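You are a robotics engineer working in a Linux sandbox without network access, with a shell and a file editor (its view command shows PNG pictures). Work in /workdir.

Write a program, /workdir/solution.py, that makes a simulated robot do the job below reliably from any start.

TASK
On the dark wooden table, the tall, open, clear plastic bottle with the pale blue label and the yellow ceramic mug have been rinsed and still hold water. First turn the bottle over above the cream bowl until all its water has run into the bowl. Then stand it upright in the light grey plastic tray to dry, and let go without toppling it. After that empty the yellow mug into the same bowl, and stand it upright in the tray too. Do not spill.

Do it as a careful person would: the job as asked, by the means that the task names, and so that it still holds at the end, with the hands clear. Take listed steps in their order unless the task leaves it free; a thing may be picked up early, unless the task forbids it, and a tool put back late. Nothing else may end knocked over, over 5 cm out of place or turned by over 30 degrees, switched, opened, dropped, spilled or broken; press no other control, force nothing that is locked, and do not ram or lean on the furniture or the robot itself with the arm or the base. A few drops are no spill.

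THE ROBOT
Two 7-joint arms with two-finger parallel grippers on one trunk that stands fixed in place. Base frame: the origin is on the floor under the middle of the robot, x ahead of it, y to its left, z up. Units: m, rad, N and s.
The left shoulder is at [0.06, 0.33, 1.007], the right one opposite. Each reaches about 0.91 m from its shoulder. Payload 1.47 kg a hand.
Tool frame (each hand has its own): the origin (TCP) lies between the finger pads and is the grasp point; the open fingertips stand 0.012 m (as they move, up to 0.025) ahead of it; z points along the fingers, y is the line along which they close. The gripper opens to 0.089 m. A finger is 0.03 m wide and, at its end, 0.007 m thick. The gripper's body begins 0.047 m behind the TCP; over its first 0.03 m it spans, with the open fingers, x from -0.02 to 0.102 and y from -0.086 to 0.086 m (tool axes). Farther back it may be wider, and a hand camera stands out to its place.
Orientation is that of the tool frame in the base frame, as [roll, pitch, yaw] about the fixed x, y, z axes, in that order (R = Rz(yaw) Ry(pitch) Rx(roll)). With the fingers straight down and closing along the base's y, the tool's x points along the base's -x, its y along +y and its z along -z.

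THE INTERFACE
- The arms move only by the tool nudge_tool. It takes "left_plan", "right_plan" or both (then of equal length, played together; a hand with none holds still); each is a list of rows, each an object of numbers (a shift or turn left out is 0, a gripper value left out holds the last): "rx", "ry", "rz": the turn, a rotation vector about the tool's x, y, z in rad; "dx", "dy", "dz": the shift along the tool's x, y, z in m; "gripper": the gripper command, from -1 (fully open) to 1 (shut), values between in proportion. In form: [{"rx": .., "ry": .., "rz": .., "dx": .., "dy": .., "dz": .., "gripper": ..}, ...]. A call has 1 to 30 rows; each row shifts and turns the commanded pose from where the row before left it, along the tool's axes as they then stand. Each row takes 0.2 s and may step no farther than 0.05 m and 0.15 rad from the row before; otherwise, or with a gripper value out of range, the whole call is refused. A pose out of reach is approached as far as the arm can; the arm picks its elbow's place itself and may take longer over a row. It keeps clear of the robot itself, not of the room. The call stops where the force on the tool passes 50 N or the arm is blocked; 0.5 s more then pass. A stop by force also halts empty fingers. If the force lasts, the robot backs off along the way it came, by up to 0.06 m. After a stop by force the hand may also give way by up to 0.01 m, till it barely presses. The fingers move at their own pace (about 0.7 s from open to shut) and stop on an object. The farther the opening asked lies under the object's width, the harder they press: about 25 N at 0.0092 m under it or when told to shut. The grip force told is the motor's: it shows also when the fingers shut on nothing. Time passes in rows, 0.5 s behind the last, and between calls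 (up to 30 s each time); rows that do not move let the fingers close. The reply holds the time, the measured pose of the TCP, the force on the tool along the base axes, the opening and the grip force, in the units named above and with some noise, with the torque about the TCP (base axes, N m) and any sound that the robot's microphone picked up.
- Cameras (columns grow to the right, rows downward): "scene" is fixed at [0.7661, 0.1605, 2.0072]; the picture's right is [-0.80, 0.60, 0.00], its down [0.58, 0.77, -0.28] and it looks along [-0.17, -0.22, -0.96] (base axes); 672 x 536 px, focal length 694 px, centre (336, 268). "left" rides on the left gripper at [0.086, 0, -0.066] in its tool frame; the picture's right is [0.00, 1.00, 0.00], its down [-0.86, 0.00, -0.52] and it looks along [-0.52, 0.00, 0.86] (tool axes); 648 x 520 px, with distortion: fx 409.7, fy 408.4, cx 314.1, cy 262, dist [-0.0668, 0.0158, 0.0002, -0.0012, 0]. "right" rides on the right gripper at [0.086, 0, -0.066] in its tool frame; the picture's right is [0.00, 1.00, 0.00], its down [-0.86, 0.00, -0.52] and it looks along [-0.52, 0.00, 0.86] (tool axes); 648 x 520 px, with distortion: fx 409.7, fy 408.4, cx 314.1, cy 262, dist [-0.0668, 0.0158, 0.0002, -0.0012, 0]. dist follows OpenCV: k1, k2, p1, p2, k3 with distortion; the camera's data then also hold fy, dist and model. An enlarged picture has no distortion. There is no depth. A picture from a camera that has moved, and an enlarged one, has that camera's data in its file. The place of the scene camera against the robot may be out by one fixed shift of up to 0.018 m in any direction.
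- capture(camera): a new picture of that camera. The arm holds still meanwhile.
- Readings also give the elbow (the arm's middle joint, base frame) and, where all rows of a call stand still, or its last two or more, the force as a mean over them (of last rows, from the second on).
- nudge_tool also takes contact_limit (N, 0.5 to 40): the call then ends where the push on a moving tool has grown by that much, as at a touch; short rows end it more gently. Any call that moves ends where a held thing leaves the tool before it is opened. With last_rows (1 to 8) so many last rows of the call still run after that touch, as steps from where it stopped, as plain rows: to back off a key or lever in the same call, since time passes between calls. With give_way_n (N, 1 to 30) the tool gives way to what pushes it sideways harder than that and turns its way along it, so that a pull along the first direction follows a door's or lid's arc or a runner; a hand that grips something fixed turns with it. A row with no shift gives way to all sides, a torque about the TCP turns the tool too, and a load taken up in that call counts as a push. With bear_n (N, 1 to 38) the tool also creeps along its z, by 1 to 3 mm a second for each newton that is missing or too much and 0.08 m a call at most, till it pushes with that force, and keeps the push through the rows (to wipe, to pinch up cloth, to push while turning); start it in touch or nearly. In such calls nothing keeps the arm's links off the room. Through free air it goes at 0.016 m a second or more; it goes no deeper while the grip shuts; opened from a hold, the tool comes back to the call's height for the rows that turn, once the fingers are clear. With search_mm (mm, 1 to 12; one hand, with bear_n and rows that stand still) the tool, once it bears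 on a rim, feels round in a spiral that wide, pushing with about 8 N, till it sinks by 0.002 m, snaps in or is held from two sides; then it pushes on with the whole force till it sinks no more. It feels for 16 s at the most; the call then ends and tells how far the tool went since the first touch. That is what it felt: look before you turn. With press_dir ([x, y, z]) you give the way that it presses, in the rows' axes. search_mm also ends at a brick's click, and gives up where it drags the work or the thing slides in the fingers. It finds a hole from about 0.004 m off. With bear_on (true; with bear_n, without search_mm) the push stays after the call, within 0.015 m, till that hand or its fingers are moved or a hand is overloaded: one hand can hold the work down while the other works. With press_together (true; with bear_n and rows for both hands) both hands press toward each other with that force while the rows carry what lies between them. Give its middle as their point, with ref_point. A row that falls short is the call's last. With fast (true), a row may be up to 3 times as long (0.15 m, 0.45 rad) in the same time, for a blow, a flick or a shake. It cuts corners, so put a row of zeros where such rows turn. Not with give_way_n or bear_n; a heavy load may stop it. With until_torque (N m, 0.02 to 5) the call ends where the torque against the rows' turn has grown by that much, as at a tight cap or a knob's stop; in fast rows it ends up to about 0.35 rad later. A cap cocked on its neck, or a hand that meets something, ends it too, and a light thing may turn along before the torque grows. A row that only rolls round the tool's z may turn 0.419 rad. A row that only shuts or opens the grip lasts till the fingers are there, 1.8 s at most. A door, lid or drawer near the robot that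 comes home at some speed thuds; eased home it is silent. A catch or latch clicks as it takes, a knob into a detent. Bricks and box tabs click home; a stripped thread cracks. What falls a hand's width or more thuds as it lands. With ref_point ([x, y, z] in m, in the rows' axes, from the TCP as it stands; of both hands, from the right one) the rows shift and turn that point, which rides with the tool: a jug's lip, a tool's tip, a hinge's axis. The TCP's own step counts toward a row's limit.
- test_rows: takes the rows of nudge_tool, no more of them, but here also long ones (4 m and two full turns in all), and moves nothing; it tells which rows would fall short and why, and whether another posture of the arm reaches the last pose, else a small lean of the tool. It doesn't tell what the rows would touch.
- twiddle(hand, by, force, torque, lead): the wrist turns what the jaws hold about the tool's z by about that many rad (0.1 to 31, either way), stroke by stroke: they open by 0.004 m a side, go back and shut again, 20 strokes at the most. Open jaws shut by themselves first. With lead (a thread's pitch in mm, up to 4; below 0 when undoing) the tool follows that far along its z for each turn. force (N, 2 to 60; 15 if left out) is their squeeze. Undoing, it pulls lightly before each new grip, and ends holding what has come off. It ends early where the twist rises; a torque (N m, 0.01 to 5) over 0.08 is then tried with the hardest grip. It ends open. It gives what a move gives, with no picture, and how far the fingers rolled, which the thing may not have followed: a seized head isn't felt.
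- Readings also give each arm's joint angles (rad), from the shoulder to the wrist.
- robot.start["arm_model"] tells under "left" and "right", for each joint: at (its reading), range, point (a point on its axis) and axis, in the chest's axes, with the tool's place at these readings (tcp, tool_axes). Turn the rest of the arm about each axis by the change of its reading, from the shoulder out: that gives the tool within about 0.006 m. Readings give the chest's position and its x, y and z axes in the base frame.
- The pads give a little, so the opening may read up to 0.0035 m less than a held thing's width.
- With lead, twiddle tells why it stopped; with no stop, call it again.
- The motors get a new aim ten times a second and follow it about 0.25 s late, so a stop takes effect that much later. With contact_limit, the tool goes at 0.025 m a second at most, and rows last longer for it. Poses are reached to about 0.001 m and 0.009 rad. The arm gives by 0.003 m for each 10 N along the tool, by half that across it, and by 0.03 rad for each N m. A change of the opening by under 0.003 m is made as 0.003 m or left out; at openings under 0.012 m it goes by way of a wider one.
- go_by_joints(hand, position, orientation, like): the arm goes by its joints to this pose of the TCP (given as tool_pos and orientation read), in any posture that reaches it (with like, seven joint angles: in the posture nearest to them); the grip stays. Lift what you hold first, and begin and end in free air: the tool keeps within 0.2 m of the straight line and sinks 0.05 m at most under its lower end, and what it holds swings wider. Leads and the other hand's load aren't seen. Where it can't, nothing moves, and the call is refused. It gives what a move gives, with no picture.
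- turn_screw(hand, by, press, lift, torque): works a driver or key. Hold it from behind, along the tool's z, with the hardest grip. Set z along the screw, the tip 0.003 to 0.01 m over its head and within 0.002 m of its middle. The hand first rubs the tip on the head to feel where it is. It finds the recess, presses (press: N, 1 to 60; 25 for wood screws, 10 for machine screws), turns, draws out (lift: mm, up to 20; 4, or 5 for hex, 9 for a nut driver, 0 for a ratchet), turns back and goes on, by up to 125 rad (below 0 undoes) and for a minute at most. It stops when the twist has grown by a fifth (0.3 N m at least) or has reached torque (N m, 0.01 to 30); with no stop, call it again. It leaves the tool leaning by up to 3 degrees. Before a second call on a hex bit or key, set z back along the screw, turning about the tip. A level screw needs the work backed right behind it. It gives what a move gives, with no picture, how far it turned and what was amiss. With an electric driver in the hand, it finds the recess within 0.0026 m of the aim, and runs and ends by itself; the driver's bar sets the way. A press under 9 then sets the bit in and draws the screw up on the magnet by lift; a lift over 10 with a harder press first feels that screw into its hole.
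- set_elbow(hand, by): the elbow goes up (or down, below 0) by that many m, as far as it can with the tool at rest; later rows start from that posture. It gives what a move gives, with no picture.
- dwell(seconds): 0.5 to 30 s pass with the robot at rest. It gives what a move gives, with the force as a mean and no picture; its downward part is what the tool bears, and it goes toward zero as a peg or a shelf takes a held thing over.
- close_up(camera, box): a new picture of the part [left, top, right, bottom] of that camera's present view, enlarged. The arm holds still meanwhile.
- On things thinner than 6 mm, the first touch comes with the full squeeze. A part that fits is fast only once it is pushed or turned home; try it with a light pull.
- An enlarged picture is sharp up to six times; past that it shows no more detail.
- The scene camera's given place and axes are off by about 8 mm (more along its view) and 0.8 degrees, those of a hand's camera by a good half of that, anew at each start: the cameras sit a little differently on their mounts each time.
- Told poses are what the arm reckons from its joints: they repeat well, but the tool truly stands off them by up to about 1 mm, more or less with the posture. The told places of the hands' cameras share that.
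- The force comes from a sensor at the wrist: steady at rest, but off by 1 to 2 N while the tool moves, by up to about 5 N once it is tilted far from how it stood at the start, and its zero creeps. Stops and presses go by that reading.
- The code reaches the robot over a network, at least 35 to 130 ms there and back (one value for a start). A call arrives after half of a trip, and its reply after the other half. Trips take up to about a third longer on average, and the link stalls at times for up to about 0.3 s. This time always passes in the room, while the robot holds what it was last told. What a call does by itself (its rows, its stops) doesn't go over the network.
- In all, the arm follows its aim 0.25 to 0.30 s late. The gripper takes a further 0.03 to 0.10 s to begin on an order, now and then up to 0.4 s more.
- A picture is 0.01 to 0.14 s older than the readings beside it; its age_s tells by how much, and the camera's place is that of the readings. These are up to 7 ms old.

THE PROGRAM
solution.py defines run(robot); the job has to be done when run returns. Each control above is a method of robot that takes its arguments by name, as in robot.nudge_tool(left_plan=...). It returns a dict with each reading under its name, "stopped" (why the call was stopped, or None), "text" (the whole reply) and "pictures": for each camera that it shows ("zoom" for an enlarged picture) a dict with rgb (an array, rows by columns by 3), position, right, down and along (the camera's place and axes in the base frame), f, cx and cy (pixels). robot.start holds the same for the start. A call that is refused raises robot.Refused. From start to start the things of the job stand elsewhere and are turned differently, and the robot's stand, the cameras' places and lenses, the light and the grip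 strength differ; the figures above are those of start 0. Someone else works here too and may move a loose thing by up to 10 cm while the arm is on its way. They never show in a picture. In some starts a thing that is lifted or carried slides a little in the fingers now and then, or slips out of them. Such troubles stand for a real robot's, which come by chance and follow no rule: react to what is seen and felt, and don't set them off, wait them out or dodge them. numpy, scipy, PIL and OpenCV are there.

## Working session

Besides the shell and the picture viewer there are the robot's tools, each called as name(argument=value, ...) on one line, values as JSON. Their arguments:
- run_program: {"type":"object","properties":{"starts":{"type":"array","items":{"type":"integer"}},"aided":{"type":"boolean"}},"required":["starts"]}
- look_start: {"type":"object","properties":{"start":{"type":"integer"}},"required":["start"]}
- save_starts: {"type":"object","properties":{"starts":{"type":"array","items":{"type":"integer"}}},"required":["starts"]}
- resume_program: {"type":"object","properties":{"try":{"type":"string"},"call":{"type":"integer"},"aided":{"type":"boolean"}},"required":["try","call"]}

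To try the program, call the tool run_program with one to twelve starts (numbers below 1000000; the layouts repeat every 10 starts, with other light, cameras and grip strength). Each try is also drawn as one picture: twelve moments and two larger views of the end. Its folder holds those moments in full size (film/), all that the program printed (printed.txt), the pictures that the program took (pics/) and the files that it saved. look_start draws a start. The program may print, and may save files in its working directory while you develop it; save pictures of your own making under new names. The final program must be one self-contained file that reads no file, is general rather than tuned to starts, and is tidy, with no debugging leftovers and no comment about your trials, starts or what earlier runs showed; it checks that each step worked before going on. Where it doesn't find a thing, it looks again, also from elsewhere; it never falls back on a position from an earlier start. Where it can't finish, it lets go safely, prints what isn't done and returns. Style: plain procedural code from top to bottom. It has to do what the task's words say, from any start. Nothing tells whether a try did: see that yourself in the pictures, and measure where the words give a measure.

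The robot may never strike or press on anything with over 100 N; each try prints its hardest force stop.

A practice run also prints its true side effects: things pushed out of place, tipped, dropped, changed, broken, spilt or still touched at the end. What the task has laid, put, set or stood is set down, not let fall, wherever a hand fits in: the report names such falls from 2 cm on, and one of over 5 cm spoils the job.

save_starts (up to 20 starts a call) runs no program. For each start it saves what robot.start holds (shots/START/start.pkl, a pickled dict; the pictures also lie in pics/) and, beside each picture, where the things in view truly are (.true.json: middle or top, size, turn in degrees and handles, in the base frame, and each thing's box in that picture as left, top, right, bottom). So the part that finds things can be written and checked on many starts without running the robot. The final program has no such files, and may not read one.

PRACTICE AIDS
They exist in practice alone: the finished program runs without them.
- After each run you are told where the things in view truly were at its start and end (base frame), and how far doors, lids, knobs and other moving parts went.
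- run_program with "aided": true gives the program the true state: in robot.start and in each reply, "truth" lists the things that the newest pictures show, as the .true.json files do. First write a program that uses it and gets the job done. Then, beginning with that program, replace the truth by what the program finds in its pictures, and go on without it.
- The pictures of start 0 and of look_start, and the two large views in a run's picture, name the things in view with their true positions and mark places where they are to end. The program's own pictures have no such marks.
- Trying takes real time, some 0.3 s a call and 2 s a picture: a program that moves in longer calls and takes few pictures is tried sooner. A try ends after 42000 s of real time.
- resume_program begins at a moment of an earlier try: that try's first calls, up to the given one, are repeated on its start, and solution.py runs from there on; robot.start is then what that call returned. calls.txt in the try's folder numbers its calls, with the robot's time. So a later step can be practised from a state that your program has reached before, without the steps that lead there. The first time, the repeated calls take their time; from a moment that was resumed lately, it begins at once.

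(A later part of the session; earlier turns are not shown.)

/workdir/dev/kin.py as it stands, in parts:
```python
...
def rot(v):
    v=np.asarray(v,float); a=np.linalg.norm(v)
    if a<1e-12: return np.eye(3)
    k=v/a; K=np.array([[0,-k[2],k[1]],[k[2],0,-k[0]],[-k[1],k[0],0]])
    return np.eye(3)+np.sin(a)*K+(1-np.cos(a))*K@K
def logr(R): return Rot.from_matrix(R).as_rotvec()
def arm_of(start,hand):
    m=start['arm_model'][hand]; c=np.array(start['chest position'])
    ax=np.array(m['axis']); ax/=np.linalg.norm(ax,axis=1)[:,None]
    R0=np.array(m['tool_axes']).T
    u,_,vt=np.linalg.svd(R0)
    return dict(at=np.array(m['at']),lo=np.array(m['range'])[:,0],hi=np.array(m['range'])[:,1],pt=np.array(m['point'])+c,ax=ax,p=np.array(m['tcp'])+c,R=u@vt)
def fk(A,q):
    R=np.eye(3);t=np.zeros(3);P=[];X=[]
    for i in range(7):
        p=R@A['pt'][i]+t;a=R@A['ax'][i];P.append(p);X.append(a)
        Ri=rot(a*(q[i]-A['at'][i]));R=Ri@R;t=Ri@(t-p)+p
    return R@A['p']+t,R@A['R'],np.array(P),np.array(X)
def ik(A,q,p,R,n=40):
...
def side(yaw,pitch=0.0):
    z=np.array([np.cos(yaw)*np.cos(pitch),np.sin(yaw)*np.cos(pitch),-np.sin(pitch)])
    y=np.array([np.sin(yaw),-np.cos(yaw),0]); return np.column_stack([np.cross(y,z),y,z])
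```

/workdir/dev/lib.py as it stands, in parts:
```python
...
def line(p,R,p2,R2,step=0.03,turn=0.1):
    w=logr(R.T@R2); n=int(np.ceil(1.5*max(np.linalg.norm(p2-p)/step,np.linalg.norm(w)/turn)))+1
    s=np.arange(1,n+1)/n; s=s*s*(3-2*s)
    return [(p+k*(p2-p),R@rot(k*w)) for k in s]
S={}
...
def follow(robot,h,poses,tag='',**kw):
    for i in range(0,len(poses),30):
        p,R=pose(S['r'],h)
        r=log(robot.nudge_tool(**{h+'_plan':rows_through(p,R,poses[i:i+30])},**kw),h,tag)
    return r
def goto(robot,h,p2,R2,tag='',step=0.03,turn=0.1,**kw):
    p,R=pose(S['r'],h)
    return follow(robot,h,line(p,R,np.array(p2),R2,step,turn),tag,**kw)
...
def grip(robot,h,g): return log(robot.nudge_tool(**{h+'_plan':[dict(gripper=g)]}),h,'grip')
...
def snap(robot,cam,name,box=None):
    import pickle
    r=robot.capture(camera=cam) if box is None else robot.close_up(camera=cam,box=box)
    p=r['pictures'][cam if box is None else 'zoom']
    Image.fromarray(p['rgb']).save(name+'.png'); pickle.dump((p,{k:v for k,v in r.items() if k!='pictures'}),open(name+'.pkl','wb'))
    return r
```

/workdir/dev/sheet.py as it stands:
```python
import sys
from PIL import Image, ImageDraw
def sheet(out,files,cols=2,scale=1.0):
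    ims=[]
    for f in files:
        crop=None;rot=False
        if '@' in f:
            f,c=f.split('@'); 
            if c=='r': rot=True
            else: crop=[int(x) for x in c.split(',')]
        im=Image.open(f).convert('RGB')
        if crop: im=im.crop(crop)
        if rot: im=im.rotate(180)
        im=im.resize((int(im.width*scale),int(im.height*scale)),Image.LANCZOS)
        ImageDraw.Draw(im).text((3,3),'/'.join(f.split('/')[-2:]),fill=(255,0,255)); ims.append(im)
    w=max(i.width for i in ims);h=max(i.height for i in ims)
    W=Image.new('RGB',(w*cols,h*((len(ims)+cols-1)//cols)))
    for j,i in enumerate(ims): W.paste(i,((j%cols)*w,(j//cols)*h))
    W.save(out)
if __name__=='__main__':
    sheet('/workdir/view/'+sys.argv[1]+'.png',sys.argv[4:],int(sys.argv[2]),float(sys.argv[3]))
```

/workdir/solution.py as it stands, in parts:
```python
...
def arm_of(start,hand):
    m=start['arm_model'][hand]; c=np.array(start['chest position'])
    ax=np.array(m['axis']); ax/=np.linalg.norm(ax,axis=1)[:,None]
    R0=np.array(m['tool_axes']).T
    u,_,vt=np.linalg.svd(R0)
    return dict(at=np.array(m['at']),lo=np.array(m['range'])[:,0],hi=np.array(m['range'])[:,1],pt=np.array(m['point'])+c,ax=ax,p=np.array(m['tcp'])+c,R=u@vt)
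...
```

```bash
cd /workdir/dev; cat > t2.py <<'EOF'
import pickle,numpy as np,re
from kin import *
np.set_printoptions(precision=3,suppress=True,linewidth=160)
s=pickle.load(open('../shots/1/start.pkl','rb')); A=arm_of(s,'left'); print(s['right_joint angles'])
Q=[];N=[]
for l in open('../runs/002_start1/printed.txt'):
    m=re.search(r'^\s*(\w+) t.* q \[([^\]]*)\]',l)
    if m and m.group(1) not in('dwell','grip'): Q.append(np.array(m.group(2).split(),float));N.append(m.group(1))
q=Q[0].copy()
for n,a,b in zip(N[1:],Q[:-1],Q[1:]):
    p,R,_,_=fk(A,a);p2,R2,_,_=fk(A,b);w=logr(R.T@R2)
    ql=a.copy()
    for k in np.linspace(0,1,21)[1:]:
        q,e=ik(A,q,p+k*(p2-p),R@rot(k*w)); ql,e=ik(A,ql,p+k*(p2-p),R@rot(k*w))
    print(n,'cum',q-b,'step',ql-b)
EOF
python3 t2.py; cat > e2.py <<'EOF'
def jpath(robot,h,A,q2,tag='jp'):
    q=np.array(S['r'][h+'_joint angles']); n=int(np.abs(q2-q).sum()/0.12)+2
    poses=[fk(A,q+k*(q2-q))[:2] for k in np.linspace(0,1,n+1)[1:]]
    print('zmin',min(p[2] for p,_ in poses))
    return follow(robot,h,poses,tag)
def run(robot):
    s=robot.start; S['r']=s
    B=arm_of(s,'left')
    R=side(0.15,0.02); g=np.array([0.76,0.2,1.33])
    q,e=ik(B,[0.2,0.25,0.0,2.03,-2.4,0.8,2.5],g,R); print(q,e)
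    jpath(robot,'left',B,q)
    def both(n): snap(robot,'scene','s'+n); snap(robot,'left','l'+n)
    both('0')
    grip(robot,'left',-0.32);both('1')
    grip(robot,'left',1);both('1b')
    grip(robot,'left',-1)
    goto(robot,'left',g,R@rot([0,0,np.pi/2]));both('2')
    goto(robot,'left',g,R@rot([0,0,np.pi]));both('3')
    goto(robot,'left',g,R@rot([0,0,1.5*np.pi]));both('4')
EOF
cat kin.py lib.py e2.py > ../solution.py
```

```text
[1.241, -0.302, -0.51, 1.436, -0.159, 1.965, -2.452]
down cum [-0.004 -0.     0.004  0.    -0.    -0.     0.   ] step [-0.004 -0.     0.004  0.    -0.    -0.     0.   ]
in cum [ 0.001 -0.    -0.001  0.    -0.    -0.     0.   ] step [ 0.005 -0.    -0.006 -0.    -0.    -0.     0.001]
up cum [ 0.01  -0.    -0.01  -0.    -0.001 -0.     0.001] step [ 0.008 -0.    -0.009 -0.    -0.001 -0.     0.001]
carry cum [ 0.018 -0.002 -0.029 -0.002  0.011 -0.01   0.005] step [ 0.012 -0.002 -0.019 -0.001  0.008 -0.006  0.003]
pour30 cum [ 0.02  -0.001 -0.027 -0.002  0.007 -0.008  0.006] step [-0.001  0.     0.001  0.    -0.     0.    -0.   ]
pour60 cum [ 0.025  0.    -0.032 -0.002  0.005 -0.009  0.009] step [ 0.004 -0.    -0.005 -0.     0.001 -0.001  0.001]
pour70 cum [ 0.026  0.001 -0.034 -0.002  0.005 -0.009  0.009] step [ 0.001  0.    -0.002 -0.     0.    -0.001  0.001]
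pour80 cum [ 0.029  0.001 -0.037 -0.002  0.006 -0.01   0.011] step [ 0.002  0.    -0.003 -0.     0.    -0.001  0.001]
pour85 cum [ 0.03   0.001 -0.038 -0.002  0.006 -0.01   0.011] step [ 0.001  0.    -0.001 -0.     0.    -0.     0.   ]
pour90 cum [ 0.03   0.001 -0.038 -0.002  0.006 -0.01   0.011] step [-0. -0.  0.  0. -0.  0. -0.]
pour95 cum [ 0.031  0.002 -0.04  -0.002  0.006 -0.01   0.011] step [ 0.001  0.    -0.002 -0.     0.    -0.     0.   ]
pour100 cum [ 0.032  0.002 -0.042 -0.003  0.006 -0.011  0.011] step [ 0.001  0.    -0.001 -0.     0.    -0.     0.   ]
pour110 cum [ 0.034  0.002 -0.044 -0.003  0.007 -0.011  0.012] step [ 0.001  0.    -0.002 -0.     0.    -0.     0.001]
pour120 cum [ 0.035  0.003 -0.047 -0.003  0.008 -0.013  0.012] step [ 0.002  0.    -0.002 -0.     0.    -0.001  0.001]
pour135 cum [ 0.037  0.004 -0.05  -0.003  0.009 -0.014  0.013] step [ 0.002  0.    -0.003 -0.     0.    -0.001  0.001]
pour150 cum [-0. -0.  0.  0. -0.  0.  0.] step [-0.035 -0.004  0.051  0.003 -0.012  0.015 -0.011]
pour165 cum [ 0.001  0.    -0.001  0.     0.    -0.     0.   ] step [ 0.001  0.    -0.002  0.     0.    -0.     0.   ]
back cum [ 0.062 -0.001 -0.085 -0.005  0.019 -0.025  0.021] step [ 0.061 -0.001 -0.083 -0.005  0.019 -0.025  0.02 ]
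back cum [ 0.057 -0.006 -0.092 -0.005  0.035 -0.031  0.016] step [ 0.003 -0.001 -0.006 -0.     0.002 -0.002  0.001]
totray cum [ 0.078 -0.004 -0.07   0.007  0.014  0.025 -0.044] step [-0.006  0.     0.005 -0.    -0.001 -0.002  0.003]
set cum [ 0.068 -0.003 -0.067  0.004  0.005  0.016 -0.03 ] step [-0.01   0.     0.01  -0.001 -0.001 -0.002  0.005]
out cum [ 0.046 -0.001 -0.045  0.006  0.007  0.024 -0.033] step [-0.013  0.     0.012 -0.002 -0.003 -0.006  0.01 ]
```

run_program(starts=[1], aided=true)

```text
start 1: the program ran to its end; ended at 43 s after 21 calls; force stops 0; side effects: none; picture: runs/005_start1/film.png
truly, at the start (base frame, m): rubbing alcohol bottle middle [0.715, 0.22, 1.059], turned 161.0 degrees; prep bowl middle [0.719, -0.155, 0.978], turned 46.0 degrees; takeout tray middle [0.524, 0.172, 0.967], turned -91.0 degrees; yellow mug middle [0.57, -0.189, 0.998], turned -90.0 degrees
truly, at the end (base frame, m): rubbing alcohol bottle middle [0.715, 0.22, 1.059], turned 161.0 degrees; prep bowl middle [0.719, -0.155, 0.978], turned 46.0 degrees; takeout tray middle [0.524, 0.172, 0.967], turned -91.0 degrees; yellow mug middle [0.57, -0.189, 0.998], turned -90.0 degrees; peroxide bottle cap middle [0.902, -0.001, 1.17], turned -90.0 degrees; peroxide bottle middle [0.901, -0.001, 1.063], turned -90.0 degrees; rubbing alcohol bottle cap middle [0.77, 0.33, 0.958], turned -90.0 degrees; white rag middle [0.795, 0.049, 0.959], its own corners [[0.66, 0.117, 0.951], [0.757, -0.077, 0.951], [0.927, -0.002, 0.95], [0.857, 0.164, 0.951]], 74% lying open; artificial ivy basket middle [1.12, 0.22, 1.112], turned -58.0 degrees
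[ 0.194  0.195  0.013  1.431 -1.664  0.358  1.674] 2.1507858653580447e-05
zmin 1.2570703744740823
jp t6.7 None [0.551 0.235 1.331] q [ 0.815 -0.19  -0.281  1.489 -0.745  1.377 -0.909] F [0.0, -0.2, 0.3] T [0.02, 0.01, 0.0] op 0.0888 0.1
jp t13.3 None [0.693 0.225 1.387] q [ 0.644  0.042 -0.314  1.454 -1.286  0.763  0.639] F [0.1, 0.0, 0.0] T [0.04, -0.03, -0.01] op 0.0888 0.0
jp t17.9 None [0.76  0.2   1.331] q [ 0.531  0.208 -0.396  1.428 -1.593  0.288  1.686] F [-0.3, 0.0, 0.1] T [0.03, -0.03, 0.01] op 0.0888 0.1
grip t20.1 None [0.76 0.2  1.33] q [ 0.532  0.208 -0.396  1.429 -1.593  0.29   1.686] F [-0.2, 0.1, 0.1] T [0.03, -0.03, -0.01] op 0.0588 0.1
grip t22.0 None [0.76 0.2  1.33] q [ 0.532  0.208 -0.396  1.429 -1.593  0.29   1.686] F [-0.2, 0.0, 0.2] T [0.03, -0.02, 0.01] op 0.0 22.1
grip t24.1 None [0.76 0.2  1.33] q [ 0.532  0.208 -0.396  1.429 -1.593  0.29   1.686] F [-0.1, 0.0, 0.3] T [0.03, 0.0, 0.01] op 0.0888 0.2
 t29.7 None [0.76 0.2  1.33] q [ 0.592  0.213 -0.464  1.429 -1.583  0.286  0.113] F [-0.1, -0.1, 0.3] T [0.02, 0.0, 0.02] op 0.0888 0.0
 t36.0 None [0.76 0.2  1.33] q [ 0.569  0.211 -0.438  1.429 -1.581  0.284 -1.457] F [0.0, 0.0, 0.1] T [0.03, -0.03, 0.01] op 0.0888 0.0
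 t42.3 None [0.76 0.2  1.33] q [ 0.546  0.209 -0.415  1.428 -1.585  0.281 -3.037] F [0.0, -0.3, 0.2] T [0.03, -0.02, 0.04] op 0.0888 0.1
```

```bash
cd /workdir/dev; cat > t3.py <<'EOF'
import pickle,numpy as np,cv2
from kin import *
outs=[]
for n in ['0','1','2','3']:
    P,r=pickle.load(open(f'../runs/005_start1/s{n}.pkl','rb'))
    p=np.array(r['left_tool_pos']);R=side(0.15,0.02)
    zz,yy=np.meshgrid(np.arange(0.06,-0.40,-1/1500),np.arange(-0.15,0.15,1/1500))
    X=p+zz[...,None]*R[:,2]+yy[...,None]*R[:,1]
    d=X-P['position']; w=d@P['along']
    u=P['cx']+P['f']*(d@P['right'])/w; v=P['cy']+P['f']*(d@P['down'])/w
    im=cv2.remap(P['rgb'],u.astype('f4'),v.astype('f4'),cv2.INTER_CUBIC)[...,::-1].copy()
    for z in np.arange(0.05,-0.4,-0.05):
        x=int((0.06-z)*1500); cv2.line(im,(x,0),(x,450),(255,0,255),1); cv2.putText(im,'%.2f'%z,(x,12),0,0.4,(0,255,255))
    for y in np.arange(-0.1,0.11,0.05):
        x=int((y+0.15)*1500); cv2.line(im,(0,x),(700,x),(255,0,255),1)
    outs.append(im); print(P['position']-p)
cv2.imwrite('../view/s1.png',np.vstack([np.hstack(outs[:2]),np.hstack(outs[2:])]))
EOF
python3 t3.py
```

```text
Traceback (most recent call last):
  File "/workdir/dev/t3.py", line 6, in <module>
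    p=np.array(r['left_tool_pos']);R=side(0.15,0.02)
               ~^^^^^^^^^^^^^^^^^
KeyError: 'left_tool_pos'
```

View /workdir/view/s1.png

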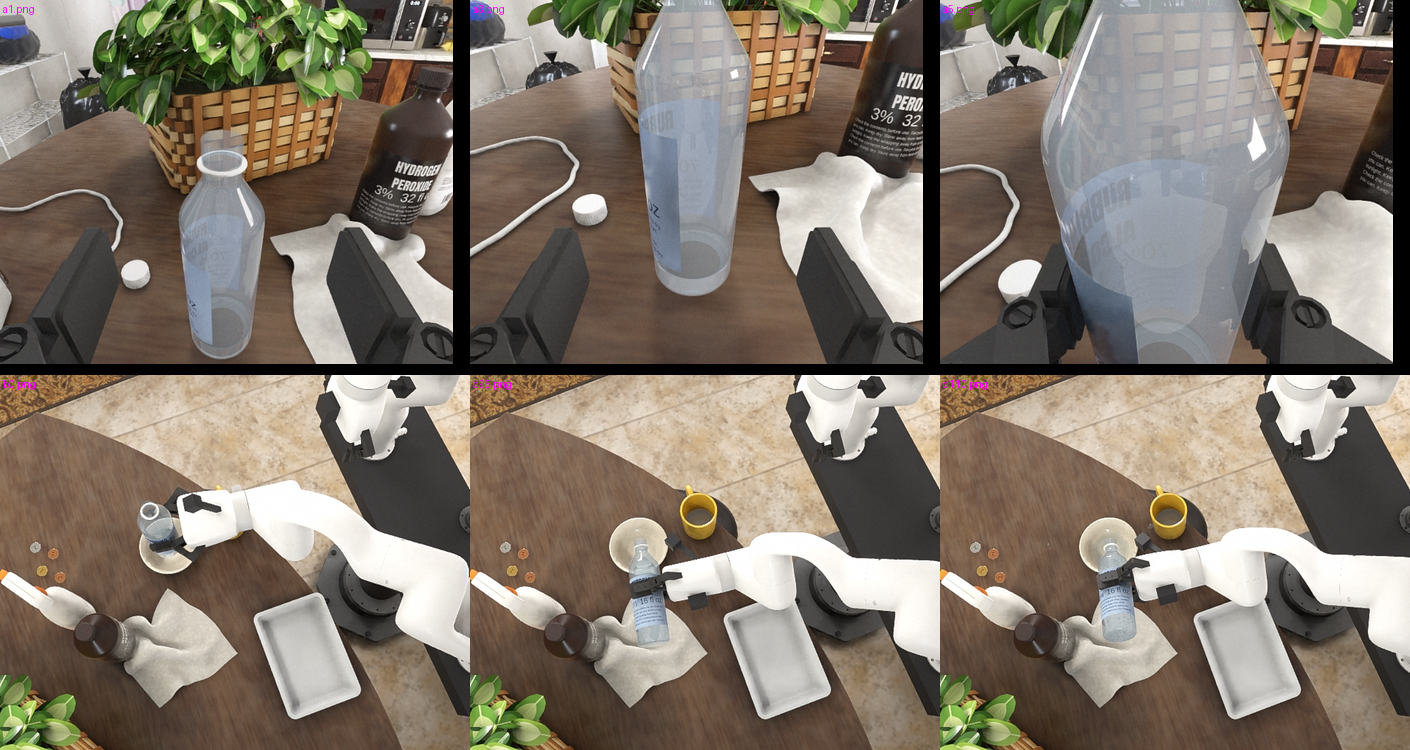

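```bash
cd /workdir/dev; python3 -c "
import pickle
P,r=pickle.load(open('../runs/005_start1/l0.pkl','rb')); print({k:(v if k!='truth' else [(t['name'],t['centre'],t.get('size')) for t in v]) for k,v in r.items()})"; sed -i "s/p=np.array(r\['left_tool_pos'\])/p=np.array([0.76,0.2,1.33])/" t3.py; python3 t3.py
```

```text
{'stopped': None, 'text': 'taken', 'taken': '', 'truth': [('rubbing alcohol bottle', [0.715, 0.22, 1.059], [0.062, 0.062, 0.218]), ('prep bowl', [0.719, -0.155, 0.978], [0.13, 0.127, 0.056]), ('takeout tray', [0.524, 0.172, 0.967], [0.22, 0.15, 0.035]), ('yellow mug', [0.57, -0.189, 0.998], [0.117, 0.078, 0.095]), ('peroxide bottle cap', [0.902, -0.001, 1.17], [0.032, 0.032, 0.016]), ('peroxide bottle', [0.901, -0.001, 1.063], [0.086, 0.086, 0.223]), ('rubbing alcohol bottle cap', [0.77, 0.33, 0.958], [0.032, 0.032, 0.016]), ('white rag', [0.795, 0.049, 0.959], None), ('artificial ivy basket', [1.12, 0.22, 1.112], [0.53, 0.35, 0.325])]}
[-0.0845 -0.0113  0.6598]
[-0.0845 -0.0113  0.6598]
[-0.0845 -0.0113  0.6598]
[-0.0845 -0.0113  0.6598]
```

View /workdir/view/s1.png

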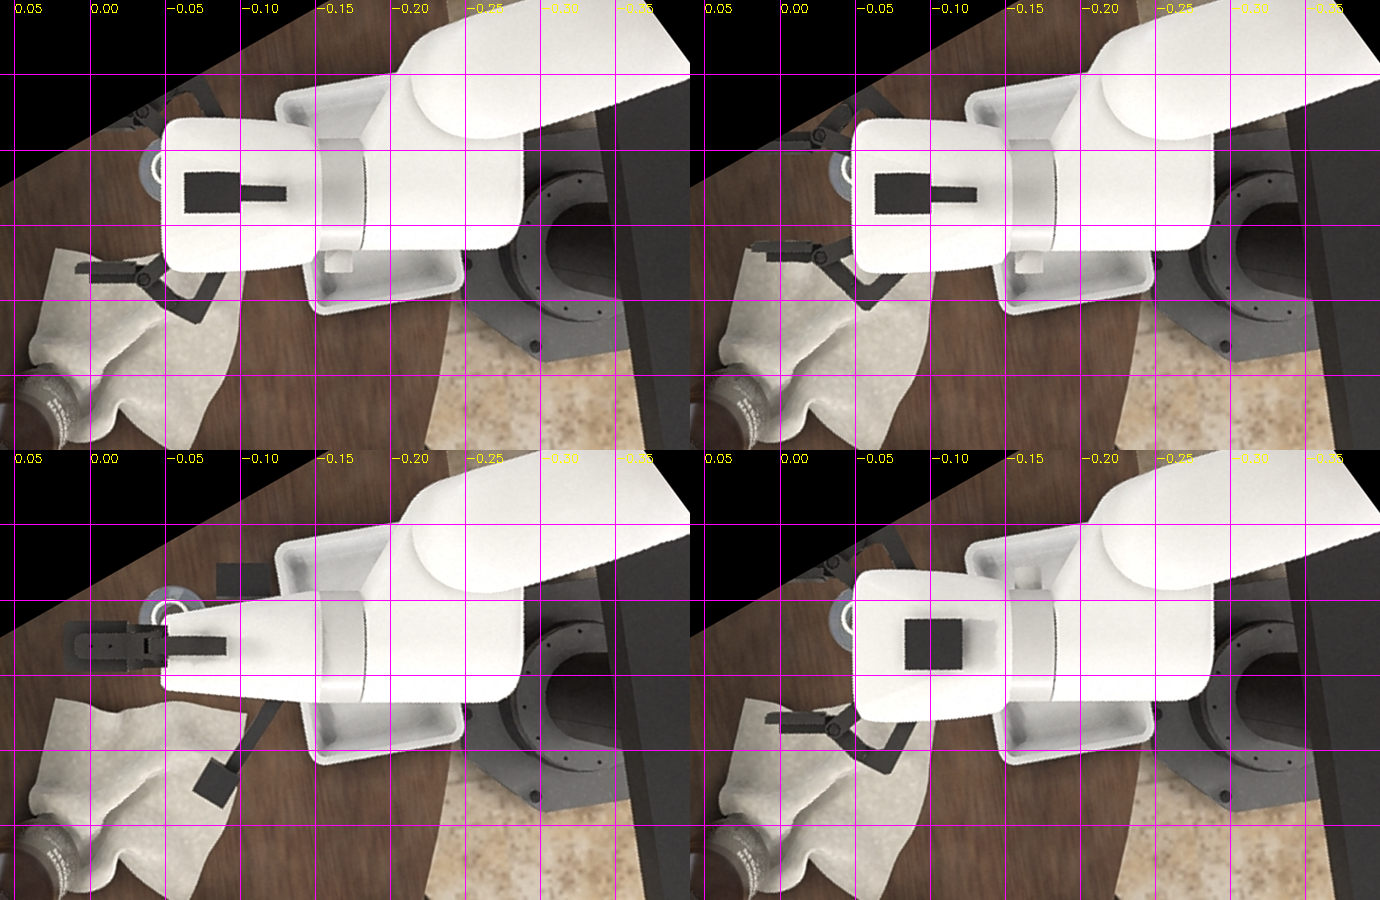

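```bash
cd /workdir/dev
cat > p1_geom.py <<'EOF'
"""Empty the bottle and then the mug into the bowl, and stand each of them in the tray."""

import cv2
import numpy as np
from scipy.optimize import least_squares
from scipy.spatial.transform import Rotation

TABLE_Z = 0.95
UP = np.array([0.0, 0.0, 1.0])
HANDS = ("left", "right")
OUTWARD = {"left": 1.0, "right": -1.0}
FULL_OPENING = 0.089

# Round things, as (radius, height) from the foot to the top.
PROFILE = {
    "bottle": [(0.029, 0.0), (0.031, 0.004), (0.031, 0.155), (0.014, 0.197), (0.014, 0.218)],
    "mug": [(0.036, 0.0), (0.039, 0.005), (0.039, 0.095)],
    "bowl": [(0.03, 0.0), (0.047, 0.014), (0.058, 0.035), (0.0645, 0.056)],
}
HANDLE = [(0.039, 0.022), (0.066, 0.026), (0.078, 0.042), (0.078, 0.07), (0.068, 0.085), (0.039, 0.085)]
TRAY_HALF = np.array([0.11, 0.075])
TRAY_HEIGHT, TRAY_FLOOR, TRAY_WALL = 0.035, 0.004, 0.018

# How each vessel is held (height of the grip, dip of the fingers, how far the grip stays short
# of the axis) and between which tilts it pours.
GRIP = {"bottle": (0.10, 0.10, 0.0), "mug": (0.066, 0.30, 0.004)}
FLOW = {"bottle": np.radians([80, 125, 155]), "mug": np.radians([55, 100, 120])}


class Trouble(Exception):
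    """A step did not work."""


# ---------------------------------------------------------------- geometry

def turn(vector):
    """Rotation matrices for rotation vectors."""
    vector = np.array(vector, float)
    return Rotation.from_rotvec(vector.reshape(-1, 3)).as_matrix().reshape(vector.shape + (3,))


def turn_vector(matrix):
    return Rotation.from_matrix(matrix.reshape(-1, 3, 3)).as_rotvec().reshape(matrix.shape[:-1])


def frame(position=(0, 0, 0), rotation=np.eye(3)):
    """4 x 4 poses; positions and rotations may be stacked."""
    position = np.asarray(position, float)
    pose = np.zeros(np.broadcast_shapes(position.shape[:-1], rotation.shape[:-2]) + (4, 4))
    pose[..., :3, :3], pose[..., :3, 3], pose[..., 3, 3] = rotation, position, 1.0
    return pose


def upright(position, yaw):
    return frame(position, turn(np.multiply.outer(yaw, UP)))


def raised(pose, by):
    return frame(np.multiply.outer(by, UP)) @ pose


def carried(pose, points):
    """Points given in the frame of a pose, in the base frame."""
    return points @ np.swapaxes(pose[..., :3, :3], -1, -2) + pose[..., None, :3, 3]


def heading(vector):
    return np.arctan2(vector[..., 1], vector[..., 0])


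def wrapped(angle):
    return (angle + np.pi) % (2 * np.pi) - np.pi


def blend(start, end, share):
    """The poses at the given shares of the way from start to end."""
    start, end, share = start[..., None, :, :], end[..., None, :, :], np.asarray(share)[:, None]
    swing = turn_vector(np.swapaxes(start[..., :3, :3], -1, -2) @ end[..., :3, :3])
    position = start[..., :3, 3] + share * (end[..., :3, 3] - start[..., :3, 3])
    return frame(position, start[..., :3, :3] @ turn(share * swing))


def leg(start, end, steps):
    return blend(start, end, np.arange(1, steps + 1) / steps)


def level_hand(position, yaw, dip):
    """A tool pose with the camera on top and the fingers dipping a little below the level."""
    along_x = np.array([[0.0, 0, 1], [0, -1, 0], [1, 0, 0]])
    return upright(position, yaw) @ frame(rotation=turn([0, dip, 0]) @ along_x)


# ---------------------------------------------------------------- shapes

def circle(radius, height, count):
    angle = np.linspace(0, 2 * np.pi, count, endpoint=False)
    return np.column_stack([radius * np.cos(angle), radius * np.sin(angle), np.full(count, height)])


def box(*spans, step=0.012):
    """Points on the faces of a box."""
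    lines = [np.linspace(low, high, int(np.ceil((high - low) / step)) + 1) for low, high in spans]
    points = np.stack(np.meshgrid(*lines), -1).reshape(-1, 3)
    return points[(np.isclose(points, points.min(0)) | np.isclose(points, points.max(0))).any(1)]


def vessel_points(name):
    radius, height = np.array(PROFILE[name]).T
    points = [circle(np.interp(z, height, radius), z, 20) for z in np.linspace(0, height[-1], 14)]
    points.append(circle(radius[0] / 2, 0.0, 8))
    if name == "mug":
        points += [np.linspace([a[0], y, a[1]], [b[0], y, b[1]], 4)
                   for a, b in zip(HANDLE, HANDLE[1:]) for y in (-0.006, 0.006)]
    return np.vstack(points)


def hand_parts(opening):
    """The convex parts of a hand, as points in its tool frame."""
    finger = box((-0.015, 0.015), (opening / 2, opening / 2 + 0.012), (-0.04, 0.041 - 0.32 * opening))
    lever = box((-0.008, 0.008), (0.04, 0.06 + 0.3 * opening), (-0.09, -0.045))
    return [finger, finger * [1, -1, 1], lever, lever * [1, -1, 1],
            box((-0.027, 0.027), (-0.051, 0.051), (-0.1, -0.047), step=0.018),
            box((-0.036, 0.036), (-0.052, 0.052), (-0.18, -0.1), step=0.022),
            box((-0.056, -0.03), (-0.017, 0.017), (-0.122, -0.083), step=0.014),
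            box((0.07, 0.11), (-0.014, 0.014), (-0.1, -0.066), step=0.014),
            np.vstack([circle(0.04, z, 12) for z in np.linspace(-0.29, -0.19, 6)])]


# ---------------------------------------------------------------- the arms

def arm_model(start, hand):
    model = {key: np.array(value, float) for key, value in start["arm_model"][hand].items()}
    chest = frame(start["chest position"], np.array(start["chest axes"]).T)
    model["point"] = carried(chest, model["point"])
    model["axis"] = model["axis"] @ chest[:3, :3].T / np.linalg.norm(model["axis"], axis=1)[:, None]
    model["tool"] = chest @ frame(model["tcp"], turn(turn_vector(model["tool_axes"].T)))
    return model


def forward(arm, joints):
    """The tool's pose, and a point and the direction of each joint's axis."""
    motion, points, axes = frame(np.zeros(joints.shape[:-1] + (3,))), [], []
    for i, (point, axis) in enumerate(zip(arm["point"], arm["axis"])):
        points.append(motion[..., :3, :3] @ point + motion[..., :3, 3])
        axes.append(motion[..., :3, :3] @ axis)
        rotation = turn((joints[..., i, None] - arm["at"][i]) * axis)
        motion = motion @ frame(point - rotation @ point, rotation)
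    return motion @ arm["tool"], np.stack(points, -2), np.stack(axes, -2)


def rehearse(arm, joints, paths):
    """The joint angles along each of many tool paths, and how far the tool misses each path."""
    joints = np.broadcast_to(joints, (len(paths), 7))
    track, miss = [], np.zeros(len(paths))
    for goal in np.swapaxes(paths, 0, 1):
        for _ in range(4):
            tool, points, axes = forward(arm, joints)
            error = np.hstack([goal[:, :3, 3] - tool[:, :3, 3],
                               0.3 * turn_vector(goal[:, :3, :3] @ np.swapaxes(tool[:, :3, :3], 1, 2))])
            effect = np.concatenate([np.cross(axes, tool[:, None, :3, 3] - points), 0.3 * axes], 2)
            normal = np.swapaxes(effect, 1, 2) @ effect + 1e-4 * np.eye(6)
            step = (effect @ np.linalg.solve(normal, error[..., None]))[..., 0]
            joints = joints + step / np.maximum(1.0, np.abs(step).max(1, keepdims=True) / 0.25)
        track.append(joints)
        miss = np.maximum(miss, np.linalg.norm(error, axis=1))
    return np.stack(track, 1), miss


def joint_room(arm, track):
    """The least angle that is left, on each track, to a joint's limit or to a straight elbow."""
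    low, high = arm["range"].T.copy()
    low[3] = 0.55
    return np.minimum(track - low, high - track).min((1, 2))


def arm_balls(arm, joints):
    """The middles and radii of balls that cover the arm from the elbow to the wrist."""
    _, points, axes = forward(arm, joints)
    elbow, wrist = points[..., 3, :], points[..., 5, :]
    middles = [elbow] + [wrist - back * axes[..., 4, :] for back in (0.3, 0.22, 0.15, 0.08)]
    middles += [wrist + side * axes[..., 5, :] for side in (-0.035, 0.035)]
    return np.stack(middles, -2), np.array([0.08, 0.065, 0.06, 0.075, 0.08, 0.05, 0.05])


EOF
cat > t4.py <<'EOF'
import pickle
exec(open('p1_geom.py').read())
np.set_printoptions(precision=3,suppress=True,linewidth=160)
for i in [0,2,3,4]:
  s=pickle.load(open(f'../shots/{i}/start.pkl','rb'))
  for h in HANDS:
    A=arm_model(s,h); o=OUTWARD[h]
    home=level_hand([0.42,0.29*o,1.36],-0.3*o,0.5)
    seed=np.array([0.2,-0.5,0,1.9,0.3,0.5,-0.2])
    tr,miss=rehearse(A,seed,leg(forward(A,seed)[0],home,12)[None]); qh=tr[0,-1]
    q0=np.array(s[h+'_joint angles'])
    P=forward(A,np.linspace(q0,qh,40))[0]
    tr,miss=rehearse(A,q0,P[None])
    pts=carried(P,np.vstack(hand_parts(0.089))).reshape(-1,3)
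    print(i,h,q0,qh,tr[0,-1],miss,joint_room(A,tr),pts.min(0),pts.max(0), forward(A,tr[0,-1])[1][3])
EOF
python3 t4.py
```

```text
0 left [ 1.543 -0.44  -0.653  1.473 -0.291  2.011 -2.33 ] [ 0.145 -0.873 -0.078  2.129  0.202  0.841 -0.288] [ 0.48  -0.913 -0.22   2.131 -0.164  0.836 -0.022] [0.] [0.724] [0.155 0.09  1.239] [0.466 0.404 1.563] [-0.113  0.433  1.227]
0 right [ 1.157 -0.286 -0.457  1.435 -0.136  1.96  -2.475] [ 0.145 -0.873 -0.078  2.13   0.202  0.841 -0.288] [ 0.267 -0.884 -0.131  2.133  0.072  0.829 -0.193] [0.] [0.579] [ 0.155 -0.403  1.24 ] [ 0.477 -0.071  1.564] [-0.125 -0.388  1.233]
2 left [-1.025 -0.346  0.059  1.431  0.023  2.054  2.18 ] [ 0.145 -0.873 -0.078  2.128  0.202  0.842 -0.288] [ 0.082 -0.869 -0.051  2.125  0.267  0.852 -0.335] [0.] [0.874] [0.125 0.218 1.262] [0.459 0.652 1.581] [-0.129  0.348  1.236]
2 right [ 0.586 -0.182  0.147  1.285  0.03   2.039 -2.398] [ 0.145 -0.873 -0.078  2.129  0.202  0.841 -0.288] [-0.092 -0.865  0.022  2.115  0.439  0.896 -0.457] [0.] [0.656] [ 0.155 -0.403  1.266] [ 0.469 -0.001  1.586] [-0.128 -0.311  1.237]
3 left [ 0.693 -0.29   0.038  1.475  0.012  1.955 -2.405] [ 0.145 -0.872 -0.078  2.128  0.202  0.841 -0.288] [-0.046 -0.865  0.003  2.118  0.394  0.882 -0.426] [0.] [0.649] [0.155 0.018 1.243] [0.468 0.403 1.566] [-0.129  0.321  1.237]
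3 right [ 0.709 -0.297  0.024  1.485  0.007  1.953 -2.407] [ 0.145 -0.872 -0.078  2.128  0.202  0.841 -0.288] [-0.036 -0.864 -0.     2.118  0.385  0.88  -0.419] [0.] [0.647] [ 0.155 -0.403  1.242] [ 0.468 -0.021  1.565] [-0.129 -0.323  1.237]
4 left [-0.735 -0.236 -0.086  1.19  -0.024  2.187  2.309] [ 0.145 -0.873 -0.078  2.129  0.202  0.841 -0.288] [ 0.252 -0.882 -0.124  2.132  0.088  0.83  -0.205] [0.] [0.64] [0.142 0.218 1.291] [0.461 0.639 1.612] [-0.125  0.384  1.233]
4 right [ 0.709 -0.251  0.045  1.44   0.012  1.951 -2.386] [ 0.145 -0.872 -0.078  2.129  0.202  0.841 -0.288] [-0.023 -0.865 -0.006  2.12   0.372  0.876 -0.41 ] [0.] [0.668] [ 0.155 -0.403  1.243] [ 0.469 -0.004  1.568] [-0.129 -0.326  1.237]
```

```bash
cd /workdir/dev; cat > p2_move.py <<'EOF'
# ---------------------------------------------------------------- moving

def tool_pose(world, hand):
    reading = world["reading"]
    return frame(reading[hand + "_tool_pos"], Rotation.from_euler("xyz", reading[hand + "_orientation"]).as_matrix())


def joints_of(world, hand):
    return np.array(world["reading"][hand + "_joint angles"])


def rows_between(poses):
    steps = np.linalg.inv(poses[:-1]) @ poses[1:]
    values = np.hstack([steps[:, :3, 3], turn_vector(steps[:, :3, :3])])
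    return [dict(zip(("dx", "dy", "dz", "rx", "ry", "rz"), map(float, row))) for row in values]


def paced(poses, speed, spin):
    """One pose for each row of a smooth run through the given ones, at so many m and rad a second."""
    steps = np.linalg.inv(poses[:-1]) @ poses[1:]
    seconds = np.maximum(np.linalg.norm(steps[:, :3, 3], axis=1) / speed,
                         np.linalg.norm(turn_vector(steps[:, :3, :3]), axis=1) / spin)
    clock = np.concatenate([[0.0], np.cumsum(seconds + 1e-6)])
    pace = np.convolve(np.ones(int(np.ceil(clock[-1] / 0.2))), np.ones(3))
    places = np.interp(np.cumsum(pace) / pace.sum() * clock[-1], clock, np.arange(len(poses)))
    indices = np.minimum(places.astype(int), len(poses) - 2)
    return np.array([blend(poses[i], poses[i + 1], [place - i])[0] for i, place in zip(indices, places)])


def nudge(world, hand, rows, **options):
    world["reading"] = world["robot"].nudge_tool(**{hand + "_plan": rows}, **options)
    return world["reading"]["stopped"]


def move(world, hand, path, speed=0.15, spin=0.5):
    """Go through free air along a path, or to a single pose."""
    poses = paced(np.concatenate([tool_pose(world, hand)[None], path.reshape(-1, 4, 4)]), speed, spin)
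    for part in np.array_split(poses, int(np.ceil(len(poses) / 30))):
        stopped = nudge(world, hand, rows_between(np.concatenate([tool_pose(world, hand)[None], part])))
        error = np.linalg.inv(tool_pose(world, hand)) @ part[-1]
        if stopped or np.linalg.norm(error[:3, 3]) > 0.008 or np.linalg.norm(turn_vector(error[:3, :3])) > 0.06:
            raise Trouble(f"the {hand} hand did not get through: {stopped or 'it fell short'}")


def home_pose(hand):
    """Where a hand waits: above the table's near edge, with its camera on the table."""
    return level_hand([0.42, 0.29 * OUTWARD[hand], 1.36], -0.3 * OUTWARD[hand], 0.5)


def go_home(world, hand):
    arm = world["arms"][hand]
    unwound = np.array([0.15, -0.85, -0.1, 2.1, 0.2, 0.85, -0.3])
    goal = rehearse(arm, unwound, leg(forward(arm, unwound)[0], home_pose(hand), 4)[None])[0][0, -1]
    move(world, hand, forward(arm, np.linspace(joints_of(world, hand), goal, 30)[1:])[0], 0.2, 0.6)


EOF
cat > e3.py <<'EOF'
import pickle
def snap(world,cam,name):
    r=world['robot'].capture(camera=cam); p=r['pictures'][cam]
    cv2.imwrite(name+'.png',p['rgb'][...,::-1]); pickle.dump((p,r.get('truth'),{k:v for k,v in world['reading'].items() if k!='pictures'}),open(name+'.pkl','wb'))
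def run(robot):
    world=dict(robot=robot,reading=robot.start,arms={h:arm_model(robot.start,h) for h in HANDS})
    for h in HANDS: go_home(world,h)
    for h in HANDS:
        for k,dy in enumerate([-0.04,0.04,0]):
            move(world,h,home_pose(h)@frame([0,dy,0])); snap(world,h,f'{h}{k}')
    snap(world,'scene','scene')
    r=robot.test_rows(left_plan=[dict(dz=0.1),dict(dz=0.7),dict(dz=-0.7)]); print({k:v for k,v in r.items() if k!='truth'})
    r=robot.test_rows(left_plan=[dict(dz=0.1),dict(dz=0.05)]); print({k:v for k,v in r.items() if k!='truth'})
    r=robot.test_rows(left_plan=[dict(dy=0.1)]*7); print({k:v for k,v in r.items() if k!='truth'})
EOF
cat p1_geom.py p2_move.py e3.py > ../solution.py
```

```text
(no output)
```

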